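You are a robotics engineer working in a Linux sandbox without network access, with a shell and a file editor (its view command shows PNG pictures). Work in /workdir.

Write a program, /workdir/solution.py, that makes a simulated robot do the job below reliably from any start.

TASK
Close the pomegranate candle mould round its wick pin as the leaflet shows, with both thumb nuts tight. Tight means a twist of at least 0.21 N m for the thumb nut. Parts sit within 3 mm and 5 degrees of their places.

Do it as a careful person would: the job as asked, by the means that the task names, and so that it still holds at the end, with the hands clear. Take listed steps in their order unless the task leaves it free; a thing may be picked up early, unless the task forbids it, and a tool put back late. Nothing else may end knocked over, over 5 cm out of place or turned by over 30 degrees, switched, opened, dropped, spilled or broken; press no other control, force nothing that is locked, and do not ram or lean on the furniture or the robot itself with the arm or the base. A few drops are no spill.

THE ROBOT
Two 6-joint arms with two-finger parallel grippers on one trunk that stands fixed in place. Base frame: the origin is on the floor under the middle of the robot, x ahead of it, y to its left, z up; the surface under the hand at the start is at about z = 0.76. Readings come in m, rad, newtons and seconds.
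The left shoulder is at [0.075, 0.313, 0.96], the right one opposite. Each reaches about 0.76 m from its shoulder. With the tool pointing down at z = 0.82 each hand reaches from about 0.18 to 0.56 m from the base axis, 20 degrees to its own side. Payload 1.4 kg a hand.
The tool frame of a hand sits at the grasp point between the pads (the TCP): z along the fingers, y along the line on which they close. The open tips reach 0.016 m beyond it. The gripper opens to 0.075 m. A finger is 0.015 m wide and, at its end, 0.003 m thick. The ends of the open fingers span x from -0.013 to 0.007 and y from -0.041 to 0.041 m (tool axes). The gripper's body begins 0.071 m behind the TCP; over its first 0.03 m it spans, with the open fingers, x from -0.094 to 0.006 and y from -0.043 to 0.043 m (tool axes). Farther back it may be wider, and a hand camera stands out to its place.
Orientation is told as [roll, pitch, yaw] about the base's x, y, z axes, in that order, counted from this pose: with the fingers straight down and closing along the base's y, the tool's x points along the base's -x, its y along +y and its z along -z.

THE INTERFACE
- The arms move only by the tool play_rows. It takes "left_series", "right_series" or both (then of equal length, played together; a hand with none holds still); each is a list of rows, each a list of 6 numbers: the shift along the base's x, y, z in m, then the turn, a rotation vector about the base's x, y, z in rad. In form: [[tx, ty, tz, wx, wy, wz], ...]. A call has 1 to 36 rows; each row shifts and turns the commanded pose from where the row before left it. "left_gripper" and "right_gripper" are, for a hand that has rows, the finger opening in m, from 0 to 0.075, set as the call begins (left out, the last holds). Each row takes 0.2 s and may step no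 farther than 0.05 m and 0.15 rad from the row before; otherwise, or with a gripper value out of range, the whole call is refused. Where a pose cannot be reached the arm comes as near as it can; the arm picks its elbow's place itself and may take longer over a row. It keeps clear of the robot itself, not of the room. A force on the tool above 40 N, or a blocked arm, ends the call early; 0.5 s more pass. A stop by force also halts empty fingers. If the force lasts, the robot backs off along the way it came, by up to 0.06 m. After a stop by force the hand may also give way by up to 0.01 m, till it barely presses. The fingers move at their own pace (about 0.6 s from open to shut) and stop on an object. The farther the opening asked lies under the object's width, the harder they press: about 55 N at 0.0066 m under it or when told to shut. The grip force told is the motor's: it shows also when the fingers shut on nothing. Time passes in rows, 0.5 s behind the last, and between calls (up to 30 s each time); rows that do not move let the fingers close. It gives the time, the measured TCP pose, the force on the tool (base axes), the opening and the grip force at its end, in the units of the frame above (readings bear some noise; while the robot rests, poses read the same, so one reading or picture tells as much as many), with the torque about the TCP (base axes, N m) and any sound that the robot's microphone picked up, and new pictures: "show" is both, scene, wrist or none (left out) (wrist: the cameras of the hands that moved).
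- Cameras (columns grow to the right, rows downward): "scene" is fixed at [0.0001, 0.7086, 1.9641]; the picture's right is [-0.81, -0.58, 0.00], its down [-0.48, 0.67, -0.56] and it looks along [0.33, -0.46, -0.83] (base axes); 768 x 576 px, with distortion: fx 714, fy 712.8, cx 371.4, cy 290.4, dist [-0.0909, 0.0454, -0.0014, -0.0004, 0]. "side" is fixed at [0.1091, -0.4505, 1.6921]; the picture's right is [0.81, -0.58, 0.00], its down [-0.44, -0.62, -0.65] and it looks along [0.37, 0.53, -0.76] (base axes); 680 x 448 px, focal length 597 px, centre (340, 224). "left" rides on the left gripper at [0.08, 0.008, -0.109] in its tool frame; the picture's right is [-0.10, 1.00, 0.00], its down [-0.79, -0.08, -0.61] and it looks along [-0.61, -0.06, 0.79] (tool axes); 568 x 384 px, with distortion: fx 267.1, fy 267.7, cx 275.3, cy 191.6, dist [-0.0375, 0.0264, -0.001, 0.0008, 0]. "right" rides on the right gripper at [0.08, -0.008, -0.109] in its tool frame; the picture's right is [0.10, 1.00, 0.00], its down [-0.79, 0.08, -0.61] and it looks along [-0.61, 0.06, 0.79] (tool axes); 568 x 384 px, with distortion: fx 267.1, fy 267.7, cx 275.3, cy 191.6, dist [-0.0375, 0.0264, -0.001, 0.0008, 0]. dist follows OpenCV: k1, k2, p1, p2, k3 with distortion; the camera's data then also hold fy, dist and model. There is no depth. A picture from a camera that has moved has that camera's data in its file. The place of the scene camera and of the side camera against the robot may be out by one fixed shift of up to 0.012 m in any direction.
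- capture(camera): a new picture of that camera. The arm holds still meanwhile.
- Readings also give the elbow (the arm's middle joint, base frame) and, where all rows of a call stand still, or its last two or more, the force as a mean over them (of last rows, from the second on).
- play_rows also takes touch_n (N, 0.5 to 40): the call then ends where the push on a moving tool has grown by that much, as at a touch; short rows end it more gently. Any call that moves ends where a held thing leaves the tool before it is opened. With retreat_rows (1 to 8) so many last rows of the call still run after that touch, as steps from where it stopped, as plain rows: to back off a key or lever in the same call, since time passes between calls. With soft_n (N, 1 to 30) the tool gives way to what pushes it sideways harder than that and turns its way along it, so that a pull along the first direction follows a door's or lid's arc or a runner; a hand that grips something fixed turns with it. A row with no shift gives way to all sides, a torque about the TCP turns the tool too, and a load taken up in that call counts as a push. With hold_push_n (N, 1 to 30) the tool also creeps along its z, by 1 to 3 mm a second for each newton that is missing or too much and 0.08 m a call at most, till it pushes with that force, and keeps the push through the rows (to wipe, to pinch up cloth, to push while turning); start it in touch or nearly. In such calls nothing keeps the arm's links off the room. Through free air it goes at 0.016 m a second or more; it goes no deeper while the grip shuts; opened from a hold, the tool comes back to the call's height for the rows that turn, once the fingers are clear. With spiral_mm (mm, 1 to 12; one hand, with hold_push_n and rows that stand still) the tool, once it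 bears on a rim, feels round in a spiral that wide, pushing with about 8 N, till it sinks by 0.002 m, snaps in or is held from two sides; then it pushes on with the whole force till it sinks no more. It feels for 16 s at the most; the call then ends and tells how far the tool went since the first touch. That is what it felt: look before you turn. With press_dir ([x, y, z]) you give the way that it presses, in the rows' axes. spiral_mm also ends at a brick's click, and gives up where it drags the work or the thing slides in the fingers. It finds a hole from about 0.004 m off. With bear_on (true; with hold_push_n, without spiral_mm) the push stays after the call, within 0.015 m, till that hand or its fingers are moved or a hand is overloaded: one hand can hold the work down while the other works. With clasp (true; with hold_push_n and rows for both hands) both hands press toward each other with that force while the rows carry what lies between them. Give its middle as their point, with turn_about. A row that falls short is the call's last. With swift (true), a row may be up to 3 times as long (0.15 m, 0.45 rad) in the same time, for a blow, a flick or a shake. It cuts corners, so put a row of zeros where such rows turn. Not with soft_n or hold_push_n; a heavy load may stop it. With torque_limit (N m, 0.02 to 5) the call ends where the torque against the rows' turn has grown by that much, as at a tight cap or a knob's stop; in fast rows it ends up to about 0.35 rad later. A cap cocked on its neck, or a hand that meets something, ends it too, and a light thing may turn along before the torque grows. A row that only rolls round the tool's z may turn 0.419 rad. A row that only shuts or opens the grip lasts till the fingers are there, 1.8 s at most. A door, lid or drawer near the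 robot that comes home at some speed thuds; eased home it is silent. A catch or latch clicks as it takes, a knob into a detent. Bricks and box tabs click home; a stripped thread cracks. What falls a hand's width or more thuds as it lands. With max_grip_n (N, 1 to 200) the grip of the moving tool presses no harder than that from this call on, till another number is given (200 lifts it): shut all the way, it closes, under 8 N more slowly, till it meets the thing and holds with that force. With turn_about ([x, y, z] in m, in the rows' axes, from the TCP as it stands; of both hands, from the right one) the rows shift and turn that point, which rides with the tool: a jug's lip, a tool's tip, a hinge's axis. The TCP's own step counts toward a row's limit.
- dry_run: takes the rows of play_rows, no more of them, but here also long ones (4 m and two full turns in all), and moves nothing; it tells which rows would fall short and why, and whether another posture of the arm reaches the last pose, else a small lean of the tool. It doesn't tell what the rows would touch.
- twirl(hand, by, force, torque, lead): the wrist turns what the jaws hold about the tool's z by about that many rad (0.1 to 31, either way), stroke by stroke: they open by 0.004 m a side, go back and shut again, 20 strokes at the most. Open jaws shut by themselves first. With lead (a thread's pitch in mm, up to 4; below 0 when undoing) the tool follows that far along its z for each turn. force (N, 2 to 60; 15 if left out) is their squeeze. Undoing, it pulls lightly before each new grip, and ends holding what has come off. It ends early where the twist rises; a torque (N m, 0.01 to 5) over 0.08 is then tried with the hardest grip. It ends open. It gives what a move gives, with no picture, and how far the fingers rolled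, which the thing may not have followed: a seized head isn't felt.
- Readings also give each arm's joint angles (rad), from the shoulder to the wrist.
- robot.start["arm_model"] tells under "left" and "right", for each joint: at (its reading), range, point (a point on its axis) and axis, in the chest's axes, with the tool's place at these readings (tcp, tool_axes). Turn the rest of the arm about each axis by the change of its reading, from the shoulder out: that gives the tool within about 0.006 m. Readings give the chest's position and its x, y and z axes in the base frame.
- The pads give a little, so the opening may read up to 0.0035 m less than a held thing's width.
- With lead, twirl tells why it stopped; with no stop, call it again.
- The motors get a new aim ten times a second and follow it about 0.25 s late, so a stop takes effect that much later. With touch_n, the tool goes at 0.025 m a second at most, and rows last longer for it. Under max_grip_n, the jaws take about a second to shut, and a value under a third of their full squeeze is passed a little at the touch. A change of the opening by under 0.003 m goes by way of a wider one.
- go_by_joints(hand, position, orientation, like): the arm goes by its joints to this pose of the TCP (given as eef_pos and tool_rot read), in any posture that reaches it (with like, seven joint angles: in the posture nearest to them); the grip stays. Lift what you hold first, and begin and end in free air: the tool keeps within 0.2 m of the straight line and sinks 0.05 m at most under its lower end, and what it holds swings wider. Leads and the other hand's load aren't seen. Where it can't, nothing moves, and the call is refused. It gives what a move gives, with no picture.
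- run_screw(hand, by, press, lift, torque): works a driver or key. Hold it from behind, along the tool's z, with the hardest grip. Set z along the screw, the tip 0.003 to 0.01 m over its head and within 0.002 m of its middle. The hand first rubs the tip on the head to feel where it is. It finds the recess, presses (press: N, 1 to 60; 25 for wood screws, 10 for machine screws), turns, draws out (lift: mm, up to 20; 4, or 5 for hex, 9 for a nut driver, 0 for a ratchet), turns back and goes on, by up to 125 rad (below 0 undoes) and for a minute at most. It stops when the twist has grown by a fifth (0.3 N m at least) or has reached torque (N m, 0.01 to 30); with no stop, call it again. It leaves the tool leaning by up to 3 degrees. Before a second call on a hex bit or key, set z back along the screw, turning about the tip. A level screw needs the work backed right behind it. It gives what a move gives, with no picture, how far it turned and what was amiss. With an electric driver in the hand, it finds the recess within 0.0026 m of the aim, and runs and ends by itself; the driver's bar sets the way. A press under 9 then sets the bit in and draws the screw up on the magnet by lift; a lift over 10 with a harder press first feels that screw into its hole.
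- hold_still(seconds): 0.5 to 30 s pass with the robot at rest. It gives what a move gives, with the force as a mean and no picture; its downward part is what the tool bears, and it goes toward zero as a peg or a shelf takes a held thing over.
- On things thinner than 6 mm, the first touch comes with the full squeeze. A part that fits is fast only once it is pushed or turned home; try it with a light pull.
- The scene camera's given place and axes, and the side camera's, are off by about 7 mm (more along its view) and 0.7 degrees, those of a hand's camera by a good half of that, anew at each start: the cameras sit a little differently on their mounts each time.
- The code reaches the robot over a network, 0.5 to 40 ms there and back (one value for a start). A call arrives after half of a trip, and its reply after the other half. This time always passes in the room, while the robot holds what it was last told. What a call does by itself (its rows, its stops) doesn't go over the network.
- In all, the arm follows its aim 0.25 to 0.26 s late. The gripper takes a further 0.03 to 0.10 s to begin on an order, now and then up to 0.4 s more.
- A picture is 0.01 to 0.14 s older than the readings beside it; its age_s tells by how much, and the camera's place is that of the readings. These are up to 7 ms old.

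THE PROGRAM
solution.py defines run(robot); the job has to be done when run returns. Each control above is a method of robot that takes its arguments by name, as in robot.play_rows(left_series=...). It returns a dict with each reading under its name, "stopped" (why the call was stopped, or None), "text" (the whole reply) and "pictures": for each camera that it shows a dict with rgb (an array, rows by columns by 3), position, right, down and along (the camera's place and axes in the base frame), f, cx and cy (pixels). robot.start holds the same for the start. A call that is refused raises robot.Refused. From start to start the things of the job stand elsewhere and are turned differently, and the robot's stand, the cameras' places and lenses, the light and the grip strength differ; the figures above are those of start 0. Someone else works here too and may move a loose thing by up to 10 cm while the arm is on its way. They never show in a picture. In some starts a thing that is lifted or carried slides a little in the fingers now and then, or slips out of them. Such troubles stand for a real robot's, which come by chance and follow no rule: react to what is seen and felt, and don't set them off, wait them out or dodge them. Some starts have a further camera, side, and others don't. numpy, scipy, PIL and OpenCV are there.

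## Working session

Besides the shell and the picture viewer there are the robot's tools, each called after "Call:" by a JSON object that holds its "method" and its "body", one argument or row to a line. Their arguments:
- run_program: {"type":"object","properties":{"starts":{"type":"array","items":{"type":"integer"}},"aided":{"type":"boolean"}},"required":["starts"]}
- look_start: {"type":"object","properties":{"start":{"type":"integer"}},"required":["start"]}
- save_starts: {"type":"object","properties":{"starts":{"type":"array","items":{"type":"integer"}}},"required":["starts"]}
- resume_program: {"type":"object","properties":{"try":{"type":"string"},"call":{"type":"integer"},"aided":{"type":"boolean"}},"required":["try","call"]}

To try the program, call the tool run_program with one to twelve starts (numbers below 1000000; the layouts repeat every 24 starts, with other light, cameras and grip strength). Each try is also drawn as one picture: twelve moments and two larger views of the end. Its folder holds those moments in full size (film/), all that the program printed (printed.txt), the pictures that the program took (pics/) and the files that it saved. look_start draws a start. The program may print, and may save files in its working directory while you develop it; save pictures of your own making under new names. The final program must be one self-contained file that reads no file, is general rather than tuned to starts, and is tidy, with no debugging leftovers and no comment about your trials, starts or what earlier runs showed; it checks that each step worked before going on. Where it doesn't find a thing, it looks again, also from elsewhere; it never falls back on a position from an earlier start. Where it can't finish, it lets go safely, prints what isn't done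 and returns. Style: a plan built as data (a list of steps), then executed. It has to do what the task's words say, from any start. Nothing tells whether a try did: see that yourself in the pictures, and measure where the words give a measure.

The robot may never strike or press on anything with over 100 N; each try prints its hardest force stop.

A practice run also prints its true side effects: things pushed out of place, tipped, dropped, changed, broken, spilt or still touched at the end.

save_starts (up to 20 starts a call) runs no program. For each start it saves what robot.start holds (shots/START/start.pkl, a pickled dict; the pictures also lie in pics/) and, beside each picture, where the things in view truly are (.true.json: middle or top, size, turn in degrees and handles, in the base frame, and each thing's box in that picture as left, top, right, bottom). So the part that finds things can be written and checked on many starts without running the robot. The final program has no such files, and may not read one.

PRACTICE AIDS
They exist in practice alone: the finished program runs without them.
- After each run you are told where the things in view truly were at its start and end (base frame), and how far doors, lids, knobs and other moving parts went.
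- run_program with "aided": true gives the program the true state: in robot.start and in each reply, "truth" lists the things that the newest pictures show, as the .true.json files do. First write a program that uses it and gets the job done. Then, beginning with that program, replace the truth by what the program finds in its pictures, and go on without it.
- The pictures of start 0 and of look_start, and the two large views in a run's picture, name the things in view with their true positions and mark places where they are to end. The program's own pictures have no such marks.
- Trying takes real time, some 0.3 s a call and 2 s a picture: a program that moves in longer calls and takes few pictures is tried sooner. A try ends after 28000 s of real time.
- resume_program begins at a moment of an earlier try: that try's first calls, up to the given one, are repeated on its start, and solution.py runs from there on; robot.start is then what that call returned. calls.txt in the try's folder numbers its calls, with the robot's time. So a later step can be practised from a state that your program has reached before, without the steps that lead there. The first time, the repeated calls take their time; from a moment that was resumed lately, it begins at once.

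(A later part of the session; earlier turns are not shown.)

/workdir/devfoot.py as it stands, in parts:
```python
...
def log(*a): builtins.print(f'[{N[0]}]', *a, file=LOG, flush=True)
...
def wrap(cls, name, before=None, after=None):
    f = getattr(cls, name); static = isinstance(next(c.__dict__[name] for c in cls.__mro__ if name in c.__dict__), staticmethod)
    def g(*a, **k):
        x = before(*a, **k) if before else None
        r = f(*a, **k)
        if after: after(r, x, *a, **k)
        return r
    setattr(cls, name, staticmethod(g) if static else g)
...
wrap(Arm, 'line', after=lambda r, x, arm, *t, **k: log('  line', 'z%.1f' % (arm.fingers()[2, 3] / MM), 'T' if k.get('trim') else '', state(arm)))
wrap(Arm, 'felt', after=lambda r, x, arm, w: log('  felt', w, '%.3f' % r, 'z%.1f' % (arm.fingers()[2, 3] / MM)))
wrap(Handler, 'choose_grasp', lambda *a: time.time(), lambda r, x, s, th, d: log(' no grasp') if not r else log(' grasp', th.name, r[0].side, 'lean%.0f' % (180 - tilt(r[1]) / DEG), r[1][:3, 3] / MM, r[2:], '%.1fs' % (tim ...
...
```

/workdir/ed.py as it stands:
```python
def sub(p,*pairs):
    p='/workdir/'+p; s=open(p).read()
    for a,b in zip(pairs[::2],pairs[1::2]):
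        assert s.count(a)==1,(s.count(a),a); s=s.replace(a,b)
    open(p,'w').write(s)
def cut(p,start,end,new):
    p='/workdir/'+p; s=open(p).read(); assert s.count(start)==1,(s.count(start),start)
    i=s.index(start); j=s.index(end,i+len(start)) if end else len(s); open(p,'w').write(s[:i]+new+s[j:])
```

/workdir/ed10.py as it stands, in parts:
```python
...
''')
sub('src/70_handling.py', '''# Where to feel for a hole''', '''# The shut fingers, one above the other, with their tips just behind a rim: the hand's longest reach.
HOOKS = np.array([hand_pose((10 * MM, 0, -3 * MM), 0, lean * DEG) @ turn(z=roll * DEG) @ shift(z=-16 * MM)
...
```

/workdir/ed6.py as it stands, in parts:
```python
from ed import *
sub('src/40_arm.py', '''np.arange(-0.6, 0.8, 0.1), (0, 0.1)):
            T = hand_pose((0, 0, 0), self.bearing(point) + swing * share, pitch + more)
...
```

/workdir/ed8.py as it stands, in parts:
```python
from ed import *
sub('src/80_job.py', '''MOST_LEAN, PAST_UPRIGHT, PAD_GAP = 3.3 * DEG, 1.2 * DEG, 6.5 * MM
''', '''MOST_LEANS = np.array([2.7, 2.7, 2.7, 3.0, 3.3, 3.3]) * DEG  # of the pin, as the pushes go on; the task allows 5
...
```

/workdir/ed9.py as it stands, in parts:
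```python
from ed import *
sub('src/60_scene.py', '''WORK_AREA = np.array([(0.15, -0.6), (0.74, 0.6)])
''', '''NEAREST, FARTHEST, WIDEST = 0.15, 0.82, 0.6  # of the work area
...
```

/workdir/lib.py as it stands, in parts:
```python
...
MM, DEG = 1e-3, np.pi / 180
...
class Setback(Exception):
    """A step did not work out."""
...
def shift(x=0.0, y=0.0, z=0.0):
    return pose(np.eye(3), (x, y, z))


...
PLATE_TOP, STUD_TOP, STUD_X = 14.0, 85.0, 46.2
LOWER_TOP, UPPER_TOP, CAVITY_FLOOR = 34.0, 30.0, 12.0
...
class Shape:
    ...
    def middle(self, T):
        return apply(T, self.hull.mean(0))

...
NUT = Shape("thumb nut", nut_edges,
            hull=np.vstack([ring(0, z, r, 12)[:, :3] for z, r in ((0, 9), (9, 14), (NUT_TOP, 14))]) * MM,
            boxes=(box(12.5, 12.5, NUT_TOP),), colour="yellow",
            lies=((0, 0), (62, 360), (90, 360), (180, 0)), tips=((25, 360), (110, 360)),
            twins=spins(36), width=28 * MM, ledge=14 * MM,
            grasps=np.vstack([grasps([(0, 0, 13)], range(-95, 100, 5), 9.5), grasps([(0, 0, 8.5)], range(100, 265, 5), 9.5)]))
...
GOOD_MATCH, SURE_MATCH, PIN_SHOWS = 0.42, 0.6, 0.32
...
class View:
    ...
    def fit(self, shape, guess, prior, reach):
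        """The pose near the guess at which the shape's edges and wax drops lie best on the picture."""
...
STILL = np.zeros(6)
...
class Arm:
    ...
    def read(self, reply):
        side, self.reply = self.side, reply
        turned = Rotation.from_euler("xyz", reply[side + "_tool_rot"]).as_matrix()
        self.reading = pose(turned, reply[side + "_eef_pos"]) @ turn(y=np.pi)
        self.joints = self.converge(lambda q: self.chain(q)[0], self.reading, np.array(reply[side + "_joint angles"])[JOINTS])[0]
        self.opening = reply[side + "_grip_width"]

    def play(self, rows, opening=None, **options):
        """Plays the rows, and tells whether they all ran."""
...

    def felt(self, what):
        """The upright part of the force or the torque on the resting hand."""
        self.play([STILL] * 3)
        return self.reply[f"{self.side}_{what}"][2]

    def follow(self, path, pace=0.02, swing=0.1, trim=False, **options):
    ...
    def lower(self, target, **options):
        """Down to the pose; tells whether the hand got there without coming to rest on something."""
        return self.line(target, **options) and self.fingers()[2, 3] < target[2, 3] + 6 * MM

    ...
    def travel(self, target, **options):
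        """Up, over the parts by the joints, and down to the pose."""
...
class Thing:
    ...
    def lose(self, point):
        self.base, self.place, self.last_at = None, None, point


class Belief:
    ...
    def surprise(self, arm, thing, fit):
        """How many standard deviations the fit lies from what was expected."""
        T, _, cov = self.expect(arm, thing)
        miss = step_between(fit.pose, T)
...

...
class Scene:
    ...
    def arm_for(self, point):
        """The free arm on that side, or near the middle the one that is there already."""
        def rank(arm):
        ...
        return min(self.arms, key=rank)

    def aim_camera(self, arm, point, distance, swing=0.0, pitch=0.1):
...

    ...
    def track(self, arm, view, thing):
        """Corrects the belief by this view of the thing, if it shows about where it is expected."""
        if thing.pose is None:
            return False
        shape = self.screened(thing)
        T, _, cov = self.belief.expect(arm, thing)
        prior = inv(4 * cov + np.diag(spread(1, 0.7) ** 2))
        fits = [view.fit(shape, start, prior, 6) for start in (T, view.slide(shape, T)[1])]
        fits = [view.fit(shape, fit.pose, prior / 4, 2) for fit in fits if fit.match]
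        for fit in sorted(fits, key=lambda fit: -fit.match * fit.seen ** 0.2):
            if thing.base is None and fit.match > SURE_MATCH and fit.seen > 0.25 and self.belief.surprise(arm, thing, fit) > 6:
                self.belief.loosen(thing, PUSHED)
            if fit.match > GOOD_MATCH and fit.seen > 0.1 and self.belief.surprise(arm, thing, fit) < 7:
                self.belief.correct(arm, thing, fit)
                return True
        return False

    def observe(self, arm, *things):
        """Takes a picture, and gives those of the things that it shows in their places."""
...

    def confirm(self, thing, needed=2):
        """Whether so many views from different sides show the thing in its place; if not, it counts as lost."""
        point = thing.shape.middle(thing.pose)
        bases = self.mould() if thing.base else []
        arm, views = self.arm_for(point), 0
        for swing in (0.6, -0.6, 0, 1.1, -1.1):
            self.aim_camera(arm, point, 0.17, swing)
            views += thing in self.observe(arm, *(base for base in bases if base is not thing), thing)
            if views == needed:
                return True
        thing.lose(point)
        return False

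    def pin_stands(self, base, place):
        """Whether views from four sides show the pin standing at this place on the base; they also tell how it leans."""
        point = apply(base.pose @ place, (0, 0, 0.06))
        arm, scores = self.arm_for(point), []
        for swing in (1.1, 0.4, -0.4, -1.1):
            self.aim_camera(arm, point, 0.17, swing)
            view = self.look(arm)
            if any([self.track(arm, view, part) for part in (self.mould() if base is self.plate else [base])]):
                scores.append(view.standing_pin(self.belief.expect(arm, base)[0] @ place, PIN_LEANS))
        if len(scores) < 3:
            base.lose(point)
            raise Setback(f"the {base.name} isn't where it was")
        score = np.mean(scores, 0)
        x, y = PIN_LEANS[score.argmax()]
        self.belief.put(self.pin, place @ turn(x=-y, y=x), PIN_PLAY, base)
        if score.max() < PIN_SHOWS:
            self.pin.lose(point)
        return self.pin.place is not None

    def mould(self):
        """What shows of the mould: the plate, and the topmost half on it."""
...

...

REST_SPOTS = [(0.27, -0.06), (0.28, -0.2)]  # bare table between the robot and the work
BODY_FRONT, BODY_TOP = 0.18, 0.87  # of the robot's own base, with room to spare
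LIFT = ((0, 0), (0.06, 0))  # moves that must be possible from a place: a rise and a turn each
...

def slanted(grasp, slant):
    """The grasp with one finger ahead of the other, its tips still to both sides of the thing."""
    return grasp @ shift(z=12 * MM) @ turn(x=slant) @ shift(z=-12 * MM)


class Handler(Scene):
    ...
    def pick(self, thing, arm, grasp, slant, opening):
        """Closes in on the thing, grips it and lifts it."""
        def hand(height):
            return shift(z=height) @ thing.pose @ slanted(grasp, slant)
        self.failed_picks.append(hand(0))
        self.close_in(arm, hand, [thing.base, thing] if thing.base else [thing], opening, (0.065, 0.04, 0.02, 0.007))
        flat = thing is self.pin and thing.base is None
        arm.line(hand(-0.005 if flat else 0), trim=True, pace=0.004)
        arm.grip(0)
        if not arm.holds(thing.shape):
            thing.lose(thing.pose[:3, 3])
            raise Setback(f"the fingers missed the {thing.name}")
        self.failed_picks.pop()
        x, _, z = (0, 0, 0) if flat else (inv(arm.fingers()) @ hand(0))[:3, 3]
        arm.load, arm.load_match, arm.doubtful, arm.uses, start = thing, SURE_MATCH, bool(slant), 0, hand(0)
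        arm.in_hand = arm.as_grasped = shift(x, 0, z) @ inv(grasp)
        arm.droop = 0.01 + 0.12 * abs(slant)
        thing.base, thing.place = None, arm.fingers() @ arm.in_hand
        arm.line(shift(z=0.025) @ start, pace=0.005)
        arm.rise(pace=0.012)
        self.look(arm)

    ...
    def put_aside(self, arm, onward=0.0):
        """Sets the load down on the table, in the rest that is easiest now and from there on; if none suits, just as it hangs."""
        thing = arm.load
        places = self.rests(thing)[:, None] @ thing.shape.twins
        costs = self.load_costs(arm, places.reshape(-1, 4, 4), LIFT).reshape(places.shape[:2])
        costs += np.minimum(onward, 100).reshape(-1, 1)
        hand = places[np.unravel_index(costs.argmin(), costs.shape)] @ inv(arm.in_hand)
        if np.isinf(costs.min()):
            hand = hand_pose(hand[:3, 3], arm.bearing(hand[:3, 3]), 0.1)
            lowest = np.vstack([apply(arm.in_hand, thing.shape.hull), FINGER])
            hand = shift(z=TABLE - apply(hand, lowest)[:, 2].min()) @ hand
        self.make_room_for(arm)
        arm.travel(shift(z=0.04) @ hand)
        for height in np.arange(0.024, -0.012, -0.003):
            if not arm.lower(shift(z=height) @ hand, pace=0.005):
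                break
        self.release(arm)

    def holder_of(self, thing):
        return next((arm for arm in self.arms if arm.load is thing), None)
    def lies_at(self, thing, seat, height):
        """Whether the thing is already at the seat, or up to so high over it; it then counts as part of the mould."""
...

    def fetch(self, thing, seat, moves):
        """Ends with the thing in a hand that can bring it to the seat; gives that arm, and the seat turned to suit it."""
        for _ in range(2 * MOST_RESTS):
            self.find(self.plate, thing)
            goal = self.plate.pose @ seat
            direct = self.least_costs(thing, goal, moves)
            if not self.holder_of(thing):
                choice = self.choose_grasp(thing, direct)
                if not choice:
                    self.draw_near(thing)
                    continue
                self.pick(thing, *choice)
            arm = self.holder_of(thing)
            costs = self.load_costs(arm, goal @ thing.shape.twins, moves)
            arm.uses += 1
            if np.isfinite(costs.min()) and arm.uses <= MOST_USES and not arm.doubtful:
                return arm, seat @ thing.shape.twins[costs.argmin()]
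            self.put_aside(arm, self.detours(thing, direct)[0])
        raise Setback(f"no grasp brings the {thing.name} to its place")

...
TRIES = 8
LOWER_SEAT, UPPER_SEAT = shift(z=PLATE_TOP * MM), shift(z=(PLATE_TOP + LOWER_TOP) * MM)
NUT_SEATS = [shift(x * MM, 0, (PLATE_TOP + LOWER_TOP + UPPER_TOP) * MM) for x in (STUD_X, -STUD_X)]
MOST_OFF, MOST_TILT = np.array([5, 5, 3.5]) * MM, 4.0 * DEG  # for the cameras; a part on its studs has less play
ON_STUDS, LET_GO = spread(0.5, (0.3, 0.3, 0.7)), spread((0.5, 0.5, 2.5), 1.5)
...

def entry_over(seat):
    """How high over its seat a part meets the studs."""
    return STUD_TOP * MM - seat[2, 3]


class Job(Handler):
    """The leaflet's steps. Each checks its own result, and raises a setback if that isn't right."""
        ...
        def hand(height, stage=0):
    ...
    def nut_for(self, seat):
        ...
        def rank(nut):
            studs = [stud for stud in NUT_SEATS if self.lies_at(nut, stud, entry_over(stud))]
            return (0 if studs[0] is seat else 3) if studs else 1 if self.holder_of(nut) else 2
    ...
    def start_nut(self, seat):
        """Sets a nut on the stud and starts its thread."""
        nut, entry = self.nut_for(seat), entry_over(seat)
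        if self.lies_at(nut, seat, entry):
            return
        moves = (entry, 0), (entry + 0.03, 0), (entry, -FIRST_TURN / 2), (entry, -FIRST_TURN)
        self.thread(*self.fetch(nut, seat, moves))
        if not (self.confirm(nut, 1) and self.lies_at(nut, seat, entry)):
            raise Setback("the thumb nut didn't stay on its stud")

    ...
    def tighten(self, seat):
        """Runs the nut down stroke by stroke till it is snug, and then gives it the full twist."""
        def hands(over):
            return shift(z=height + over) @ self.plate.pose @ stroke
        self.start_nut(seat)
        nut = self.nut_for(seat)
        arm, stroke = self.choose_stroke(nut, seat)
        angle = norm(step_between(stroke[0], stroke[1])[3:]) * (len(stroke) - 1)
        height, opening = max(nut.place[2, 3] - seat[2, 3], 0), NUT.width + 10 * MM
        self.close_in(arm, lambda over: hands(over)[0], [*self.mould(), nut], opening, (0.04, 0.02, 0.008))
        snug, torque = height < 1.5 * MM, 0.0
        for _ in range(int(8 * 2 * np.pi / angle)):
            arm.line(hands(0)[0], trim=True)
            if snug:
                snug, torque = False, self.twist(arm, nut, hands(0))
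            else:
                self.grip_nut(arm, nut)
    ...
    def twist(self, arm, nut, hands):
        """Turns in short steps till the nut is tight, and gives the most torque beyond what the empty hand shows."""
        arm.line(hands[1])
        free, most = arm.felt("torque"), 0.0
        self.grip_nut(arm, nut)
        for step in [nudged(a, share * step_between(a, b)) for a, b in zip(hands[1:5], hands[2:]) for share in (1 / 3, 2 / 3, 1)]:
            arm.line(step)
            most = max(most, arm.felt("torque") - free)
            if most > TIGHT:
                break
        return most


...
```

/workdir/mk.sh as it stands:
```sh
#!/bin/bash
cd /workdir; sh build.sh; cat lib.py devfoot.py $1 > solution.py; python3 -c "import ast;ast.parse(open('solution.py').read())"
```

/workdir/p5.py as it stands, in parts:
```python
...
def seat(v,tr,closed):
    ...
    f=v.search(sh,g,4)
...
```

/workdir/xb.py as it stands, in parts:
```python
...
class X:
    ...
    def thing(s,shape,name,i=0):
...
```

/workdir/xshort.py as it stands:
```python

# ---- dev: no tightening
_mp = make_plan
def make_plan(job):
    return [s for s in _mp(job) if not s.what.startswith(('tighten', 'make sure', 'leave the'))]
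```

```bash
cd /workdir; cat src/20_shapes.py; cat ed.py
```

```text
# ---------------------------------------------------------------- the parts' shapes
# A part's frame has its origin in the middle of its underside and z upward. Its sizes are in mm.
# An edge is a row of points with their directions; which edges show depends on where the eye is.

PLATE_TOP, STUD_TOP, STUD_X = 14.0, 85.0, 46.2
LOWER_TOP, UPPER_TOP, CAVITY_FLOOR = 34.0, 30.0, 12.0
NUT_TOP, HOLDER_TOP, PIN_LENGTH = 18.0, 22.0, 85.0
END_OVER_END = shift(z=PIN_LENGTH * MM) @ turn(x=np.pi)


def line(a, b, count):
    a, b = np.array(a, float), np.array(b, float)
    return np.c_[a + np.linspace(0, 1, count)[:, None] * (b - a), np.tile(unit(b - a), (count, 1))]


def ring(x, z, radius, count, facing=None, least=0.0):
    """A level circle, or only the part of it whose outside faces the given way."""
    angle = np.arange(count) * 2 * np.pi / count
    out = np.c_[np.cos(angle), np.sin(angle), 0 * angle]
    edge = np.c_[(x, 0, z) + radius * out, -out[:, 1], out[:, 0], out[:, 2]]
    return edge if facing is None else edge[out[:, :2] @ unit(facing[:2]) > least]


def rim(length, width, z, corner, count, eye=None):
    """A level rectangle without its corners, or only the sides that the eye looks at."""
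    edges = [np.zeros((0, 6))]
    for sx, sy in ((1, 0), (-1, 0), (0, 1), (0, -1)):
        middle = np.array([sx * length, sy * width, z])
        half = np.array([sy * (length - corner), sx * (width - corner), 0])
        if eye is None or (eye - middle) @ (sx, sy, 0) > 0.2 * abs(eye[2] - z):
            edges.append(line(middle - half, middle + half, int(count * norm(half) / length) + 2))
    return np.vstack(edges)


def flanks(x, radius, low, high, eye, count):
    """The two outlines of an upright rod."""
    side = radius * unit([-eye[1], eye[0] - x])
    return np.vstack([line((x + s[0], s[1], low), (x + s[0], s[1], high), count) for s in (side, -side)])


def drum(radius, low, high, eye, count):
    """The whole outline of an upright cylinder."""
    top, bottom = ring(0, high, radius, count), ring(0, low, radius, count)
    facing = top[:, :2] @ eye[:2] > radius ** 2
    sides = flanks(0, radius, low + 2, high - 2, eye, int(4.5 * norm(unit(eye)[:2])))
    return np.vstack([top[facing != (eye[2] > high)], bottom[facing != (eye[2] < low)], sides])


def plate_edges(eye):
    edges = [rim(80, 49.8, PLATE_TOP, 4, 26)]
    for x in (STUD_X, -STUD_X):
        to_eye = eye - (x, 0, 0)
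        edges += [flanks(x, 3.9, PLATE_TOP + 2, STUD_TOP - 3, eye, 19), ring(x, STUD_TOP - 1, 3.4, 12, -to_eye, 0.3),
                  ring(x, PLATE_TOP, 3.9, 12, to_eye, 0.3)]
    return edges


def half_edges(eye, top, middle):
    return [rim(61.1, 29, top, 6, 26), rim(61.1, 29, 0.8, 6, 14, eye), ring(STUD_X, top, 4.65, 20),
            ring(-STUD_X, top, 4.65, 20), ring(0, top, middle, int(middle + 24))]


def in_sight(edge, radius, low, high, eye):
    """The points of the edge that an upright cylinder doesn't hide."""
    probes = edge[:, :3] + np.arange(2, 30, 2)[:, None, None] * unit(eye - edge[:, :3])
    return edge[~((norm(probes[..., :2], axis=2) < radius) & (probes[..., 2] > low) & (probes[..., 2] < high)).any(0)]


def nut_edges(eye):
    head, boss = [drum(14, 8.9, NUT_TOP - 1, eye, 40)], [drum(9, 0, 8.9, eye, 24)]
    if unit(eye - (0, 0, NUT_TOP))[2] > 0.15:
        head.append(ring(0, NUT_TOP, 4.25, 16))
    if unit(eye)[2] < -0.15:
        head.append(ring(0, 8.9, 13.3, 40, eye, 0.2))
        boss += [ring(0, 0, 8.7, 24, eye, 0.2), ring(0, 0, 4.25, 16)]
    return [in_sight(np.vstack(head), 9.5, 0, 8.9, eye), in_sight(np.vstack(boss), 15, 8.9, NUT_TOP, eye)]


def holder_edges(eye):
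    return [rim(16, 16, HOLDER_TOP, 2, 10), rim(16, 16, 0, 2, 8, eye), ring(0, HOLDER_TOP, 2.8, 12, eye, -0.6)]


def pin_edges(eye):
    return [flanks(0, 1.45, 2, PIN_LENGTH - 2, eye, 28), ring(0, 0.3, 1.2, 24, eye, 0.8),
            ring(0, PIN_LENGTH - 0.3, 1.2, 24, -eye, 0.8)]


def box(length, width, top, x=0.0):
    return np.array([(x - length, -width, 0), (x + length, width, top)]) * MM


def corners(length, width, top):
    return np.array([(x, y, z) for x in (length, -length) for y in (width, -width) for z in (0, top)]) * MM


def grasps(places, leans, reach, yaws=(0,)):
    """The hand's poses in a part's frame: the point so far beyond the TCP lies at one of the places."""
    return np.array([hand_pose(np.array(place) * MM, yaw, lean * DEG) @ shift(z=-reach * MM)
                     for place in places for yaw in yaws for lean in leans])


@dataclass(eq=False)
class Shape:
    name: str
    edges: object
    hull: object = None  # corners of a convex body round it
    boxes: tuple = ()  # the room that it takes up
    drops: object = ()  # wax drops on it
    colour: str = ""
    lies: tuple = ((0, 360),)  # ways to lie on a table: its tilt, and after what turn it looks the same again
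    tips: tuple = ()  # likewise, ways to be let go so that it tips over into one of those
    twins: object = None  # turns that map it on itself
    grasps: object = None
    width: float = 0.0
    ledge: float = None  # how far beyond its middle there is a rim that a fingertip can draw it by
    screens: tuple = ()  # what stands round it: poses in its frame, each with a box

    def middle(self, T):
        return apply(T, self.hull.mean(0))

    def rests(self, lie, every):
        """Poses in which it lies that way on the level z = 0, its middle over the origin, every so many degrees."""
        lean, period = lie
        points = apply(turn(y=lean * DEG), self.hull)
        resting = shift(-points[:, 0].mean(), 0, -points[:, 2].min()) @ turn(y=lean * DEG)
        return np.array([turn(z=yaw * DEG) @ resting for yaw in range(0, max(period, 1), every)])


def half_grasps(top):
    places = [(x, 0, top - depth) for x, depth in ((0, 11), (-14, 11), (14, 11), (0, 4), (-20, 4), (20, 4))]
    return grasps(places, LEANS, 0, (0, np.pi))


def pin_grasps():
    """Grasps for the pin as it stands, and with the very tips as it lies."""
    lying = [grasps([(0, 0, 70)], (lean - 90, lean + 90), 15 + 7 * np.tan(abs(lean) * DEG)) for lean in LEANS]
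    return np.vstack([grasps([(0, 0, 55)], range(5, 50, 5), 0), *lying])


LEANS = range(-30, 50, 5)
PLATE = Shape("clamp plate", plate_edges,
              hull=corners(80, 50, PLATE_TOP),
              boxes=(box(80, 50, PLATE_TOP), box(4, 4, STUD_TOP, STUD_X), box(4, 4, STUD_TOP, -STUD_X)),
              drops=np.array([(-20.3, -38.9, PLATE_TOP), (-11.3, -41.8, PLATE_TOP), (68.4, 20.5, PLATE_TOP)]) * MM)
LOWER = Shape("lower mould half", lambda eye: half_edges(eye, LOWER_TOP, 23),
              hull=corners(61, 29, LOWER_TOP), boxes=(box(61, 29, LOWER_TOP),), colour="pink",
              lies=((0, 180),), twins=spins(2), width=58 * MM, ledge=-23 * MM, grasps=half_grasps(LOWER_TOP))
UPPER = Shape("upper mould half", lambda eye: half_edges(eye, UPPER_TOP, 12.2),
              hull=corners(61, 29, UPPER_TOP), boxes=(box(61, 29, UPPER_TOP),), colour="pink",
              drops=np.array([(18.2, -11.8, UPPER_TOP), (22.1, -18.9, UPPER_TOP), (-17.1, 14.3, UPPER_TOP)]) * MM,
              twins=spins(1), width=58 * MM, ledge=-12 * MM, grasps=half_grasps(UPPER_TOP + 1))
NUT = Shape("thumb nut", nut_edges,
            hull=np.vstack([ring(0, z, r, 12)[:, :3] for z, r in ((0, 9), (9, 14), (NUT_TOP, 14))]) * MM,
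            boxes=(box(12.5, 12.5, NUT_TOP),), colour="yellow",
            lies=((0, 0), (62, 360), (90, 360), (180, 0)), tips=((25, 360), (110, 360)),
            twins=spins(36), width=28 * MM, ledge=14 * MM,
            grasps=np.vstack([grasps([(0, 0, 13)], range(-95, 100, 5), 9.5), grasps([(0, 0, 8.5)], range(100, 265, 5), 9.5)]))
HOLDER = Shape("pin holder", holder_edges,
               hull=corners(16, 16, HOLDER_TOP), boxes=(box(16, 16, HOLDER_TOP),), colour="yellow", lies=((0, 90),))
PIN = Shape("wick pin", pin_edges,
            hull=corners(1.1, 1.1, PIN_LENGTH), boxes=(box(1.5, 1.5, PIN_LENGTH),), lies=((90, 180),),
            twins=np.vstack([spins(36), spins(36) @ END_OVER_END]), width=3 * MM, grasps=pin_grasps())

# The hand, in the tool's frame. A finger's y counts from its pad.
FINGER = np.array([(7, 2, 16), (7, 25, -54), (7, 0, 16), (7, 0, -75), (-6, 2, 16), (-60, 20, -46), (-6, 0, 16), (-60, 0, -46),
                   (7, 25, -75), (-80, 0, -75), (-80, 22, -75)]) * MM
FINGER_EDGES = (((7, 24.6, -55.6), (6, 7.7, -12), 0.3, 12), ((6, 7.7, -12), (7.8, 1.1, 16), 0.1, 10),
                ((-56.2, 2.3, -42.8), (-5.4, -0.4, 15.6), 0.3, 14), ((-5.4, -0.4, 15.6), (7.8, 1.1, 16), 0.2, 5))
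PALM = np.array([(x, y, z) for x in (9, -94) for y in (46, -46) for z in (-66, -100)]) * MM
CAMERA_AT, CAMERA_SIZE = np.array([80, 0, -109]) * MM, 40 * MM


def both_fingers(points, opening):
    return [(np.asarray(points) + (0, opening / 2, 0)) * (1, side, 1) for side in (1, -1)]


def finger_shape(opening):
    edges = [line(a + first * (b - a), a + 0.9 * (b - a), count)
             for *ends, first, count in FINGER_EDGES for a, b in both_fingers(ends, opening / MM)]
    return Shape("fingers", lambda eye: edges)


def hand_body(opening):
    """Points all over the underside of the hand, and how far each should keep from things."""
    fingers = [np.linspace(finger[i], finger[i + 1], 14) for finger in both_fingers(FINGER, opening) for i in (0, 2, 4, 6)]
    palm = np.linspace(np.linspace(PALM[0], PALM[2], 9), np.linspace(PALM[4], PALM[6], 9), 9)
    fingers, palm = np.vstack(fingers), np.vstack(palm)
    return np.vstack([fingers, palm, CAMERA_AT]), np.r_[np.zeros(len(fingers)), np.full(len(palm), 5 * MM), CAMERA_SIZE]
def sub(p,*pairs):
    p='/workdir/'+p; s=open(p).read()
    for a,b in zip(pairs[::2],pairs[1::2]):
        assert s.count(a)==1,(s.count(a),a); s=s.replace(a,b)
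    open(p,'w').write(s)
def cut(p,start,end,new):
    p='/workdir/'+p; s=open(p).read(); assert s.count(start)==1,(s.count(start),start)
    i=s.index(start); j=s.index(end,i+len(start)) if end else len(s); open(p,'w').write(s[:i]+new+s[j:])
```

```bash
cd /workdir; cat > ed11.py <<'E'
from ed import *
sub('src/60_scene.py',
"fit.match > SURE_MATCH and fit.seen > 0.25 and self.belief.surprise(arm, thing, fit) > 6:",
"fit.match > SURE_MATCH and fit.seen > 0.5 and self.belief.surprise(arm, thing, fit) > 6:")
cut('src/60_scene.py','    def confirm(self','    def pin_stands',
'''    def confirm(self, thing, needed=2):
        """Whether so many views from different sides show the thing in its place on the mould; if not, it counts as lost."""
        point, under = thing.shape.middle(thing.pose), [part for part in self.mould() if part is not thing]
        arm, views = self.arm_for(point), []
        for swing in (0.6, -0.6, 0, 1.1, -1.1):
            self.aim_camera(arm, point, 0.17, swing)
            shown = self.observe(arm, *under, thing)
            if under[-1] in shown:
                views.append(thing in shown)
            if sum(views) == needed:
                return True
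        if len(views) < needed:
            self.plate.lose(point)
            raise Setback("the mould isn't where it was")
        thing.lose(point)
        return False

''')
sub('src/40_arm.py',
'''        self.opening = reply[side + "_grip_width"]
''','''        self.opening, self.push = reply[side + "_grip_width"], reply[side + "_wrist_force"][2]
''',
'''    def felt(self, what):
        """The upright part of the force or the torque on the resting hand."""
        self.play([STILL] * 3)
        return self.reply[f"{self.side}_{what}"][2]
''','''    def torque(self):
        """The upright part of the torque on the resting hand."""
        self.play([STILL] * 3)
        return self.reply[self.side + "_torque"][2]
''')
sub('src/80_job.py',
'free, most = arm.felt("torque"), 0.0','free, most = arm.torque(), 0.0',
'arm.felt("torque") - free','arm.torque() - free',
'''LOWER_SEAT, UPPER_SEAT = shift(z=PLATE_TOP * MM), shift(z=(PLATE_TOP + LOWER_TOP) * MM)
NUT_SEATS = [shift(x * MM, 0, (PLATE_TOP + LOWER_TOP + UPPER_TOP) * MM) for x in (STUD_X, -STUD_X)]
''','',
'''def entry_over(seat):
    """How high over its seat a part meets the studs."""
    return STUD_TOP * MM - seat[2, 3]


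''','',
"if self.lies_at(nut, stud, entry_over(stud))]","if self.on_stud(nut, stud)]",
'''        if self.lies_at(nut, seat, entry):
            return''','''        if self.on_stud(nut, seat):
            return''',
"if not (self.confirm(nut, 1) and self.lies_at(nut, seat, entry)):","if not (self.confirm(nut, 1) and self.on_stud(nut, seat)):",
"height, opening = max(nut.place[2, 3] - seat[2, 3], 0), NUT.width + 10 * MM",
"height, opening = np.clip(nut.place[2, 3] - seat[2, 3], 0, entry_over(seat)), NUT.width + 10 * MM")
sub('src/70_handling.py',
'''REST_SPOTS = ''','''LOWER_SEAT, UPPER_SEAT = shift(z=PLATE_TOP * MM), shift(z=(PLATE_TOP + LOWER_TOP) * MM)
NUT_SEATS = [shift(x * MM, 0, (PLATE_TOP + LOWER_TOP + UPPER_TOP) * MM) for x in (STUD_X, -STUD_X)]
REST_SPOTS = ''',
'''BODY_FRONT, BODY_TOP''' + " = ", '''SET_DOWN = 10.0  # N, the push that tells that the table bears the load
BODY_FRONT, BODY_TOP = ''',
'''def slanted(grasp, slant):''','''def entry_over(seat):
    """How high over its seat a part meets the studs."""
    return STUD_TOP * MM - seat[2, 3]


def slanted(grasp, slant):''',
'''        flat = thing is self.pin and thing.base is None
''','''        if thing.shape is NUT and any(self.on_stud(thing, seat) for seat in NUT_SEATS):
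            raise Setback("the thumb nut is on a stud already")
        flat = thing is self.pin and thing.base is None
''',
'''        arm.travel(shift(z=0.04) @ hand)
        for height in np.arange(0.024, -0.012, -0.003):
            if not arm.lower(shift(z=height) @ hand, pace=0.005):
                break
''','''        arm.travel(shift(z=0.04) @ hand)
        arm.lower(shift(z=0.027) @ hand, pace=0.005)
        free = arm.push
        for height in np.arange(0.024, -0.012, -0.003):
            if not arm.lower(shift(z=height) @ hand, pace=0.005) or arm.push > free + SET_DOWN:
                break
''',
'''    def fetch(self, thing, seat, moves):''','''    def on_stud(self, nut, seat):
        return self.lies_at(nut, seat, entry_over(seat) + 6 * MM)

    def fetch(self, thing, seat, moves):''')
sub('devfoot.py',"wrap(Arm, 'felt', after=lambda r, x, arm, w: log('  felt', w, '%.3f' % r,","wrap(Arm, 'torque', after=lambda r, x, arm: log('  felt', '%.3f' % r,")
E
PYTHONPATH=. python3 ed11.py; grep -n "felt" src/*.py; sh mk.sh xshort.py; awk 'length>130' lib.py; diff -r src_v9 src | head -150
```

```text
diff -r src_v9/40_arm.py src/40_arm.py
141c141
<         self.opening = reply[side + "_grip_width"]
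---
>         self.opening, self.push = reply[side + "_grip_width"], reply[side + "_wrist_force"][2]
181,182c181,182
<     def felt(self, what):
<         """The upright part of the force or the torque on the resting hand."""
---
>     def torque(self):
>         """The upright part of the torque on the resting hand."""
184c184
<         return self.reply[f"{self.side}_{what}"][2]
---
>         return self.reply[self.side + "_torque"][2]
diff -r src_v9/60_scene.py src/60_scene.py
98c98
<             if thing.base is None and fit.match > SURE_MATCH and fit.seen > 0.25 and self.belief.surprise(arm, thing, fit) > 6:
---
>             if thing.base is None and fit.match > SURE_MATCH and fit.seen > 0.5 and self.belief.surprise(arm, thing, fit) > 6:
111,114c111,113
<         """Whether so many views from different sides show the thing in its place; if not, it counts as lost."""
<         point = thing.shape.middle(thing.pose)
<         bases = self.mould() if thing.base else []
<         arm, views = self.arm_for(point), 0
---
>         """Whether so many views from different sides show the thing in its place on the mould; if not, it counts as lost."""
>         point, under = thing.shape.middle(thing.pose), [part for part in self.mould() if part is not thing]
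>         arm, views = self.arm_for(point), []
117,118c116,119
<             views += thing in self.observe(arm, *(base for base in bases if base is not thing), thing)
<             if views == needed:
---
>             shown = self.observe(arm, *under, thing)
>             if under[-1] in shown:
>                 views.append(thing in shown)
>             if sum(views) == needed:
119a121,123
>         if len(views) < needed:
>             self.plate.lose(point)
>             raise Setback("the mould isn't where it was")
diff -r src_v9/70_handling.py src/70_handling.py
4a5,6
> LOWER_SEAT, UPPER_SEAT = shift(z=PLATE_TOP * MM), shift(z=(PLATE_TOP + LOWER_TOP) * MM)
> NUT_SEATS = [shift(x * MM, 0, (PLATE_TOP + LOWER_TOP + UPPER_TOP) * MM) for x in (STUD_X, -STUD_X)]
5a8
> SET_DOWN = 10.0  # N, the push that tells that the table bears the load
19a23,27
> def entry_over(seat):
>     """How high over its seat a part meets the studs."""
>     return STUD_TOP * MM - seat[2, 3]
> 
> 
122a131,132
>         if thing.shape is NUT and any(self.on_stud(thing, seat) for seat in NUT_SEATS):
>             raise Setback("the thumb nut is on a stud already")
184a195,196
>         arm.lower(shift(z=0.027) @ hand, pace=0.005)
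>         free = arm.push
186c198
<             if not arm.lower(shift(z=height) @ hand, pace=0.005):
---
>             if not arm.lower(shift(z=height) @ hand, pace=0.005) or arm.push > free + SET_DOWN:
203a216,218
> 
>     def on_stud(self, nut, seat):
>         return self.lies_at(nut, seat, entry_over(seat) + 6 * MM)
diff -r src_v9/80_job.py src/80_job.py
7,8d6
< LOWER_SEAT, UPPER_SEAT = shift(z=PLATE_TOP * MM), shift(z=(PLATE_TOP + LOWER_TOP) * MM)
< NUT_SEATS = [shift(x * MM, 0, (PLATE_TOP + LOWER_TOP + UPPER_TOP) * MM) for x in (STUD_X, -STUD_X)]
18,22d15
< def entry_over(seat):
<     """How high over its seat a part meets the studs."""
<     return STUD_TOP * MM - seat[2, 3]
< 
< 
82c75
<             studs = [stud for stud in NUT_SEATS if self.lies_at(nut, stud, entry_over(stud))]
---
>             studs = [stud for stud in NUT_SEATS if self.on_stud(nut, stud)]
89c82
<         if self.lies_at(nut, seat, entry):
---
>         if self.on_stud(nut, seat):
93c86
<         if not (self.confirm(nut, 1) and self.lies_at(nut, seat, entry)):
---
>         if not (self.confirm(nut, 1) and self.on_stud(nut, seat)):
155c148
<         height, opening = max(nut.place[2, 3] - seat[2, 3], 0), NUT.width + 10 * MM
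---
>         height, opening = np.clip(nut.place[2, 3] - seat[2, 3], 0, entry_over(seat)), NUT.width + 10 * MM
188c181
<         free, most = arm.felt("torque"), 0.0
---
>         free, most = arm.torque(), 0.0
192c185
<             most = max(most, arm.felt("torque") - free)
---
>             most = max(most, arm.torque() - free)
```

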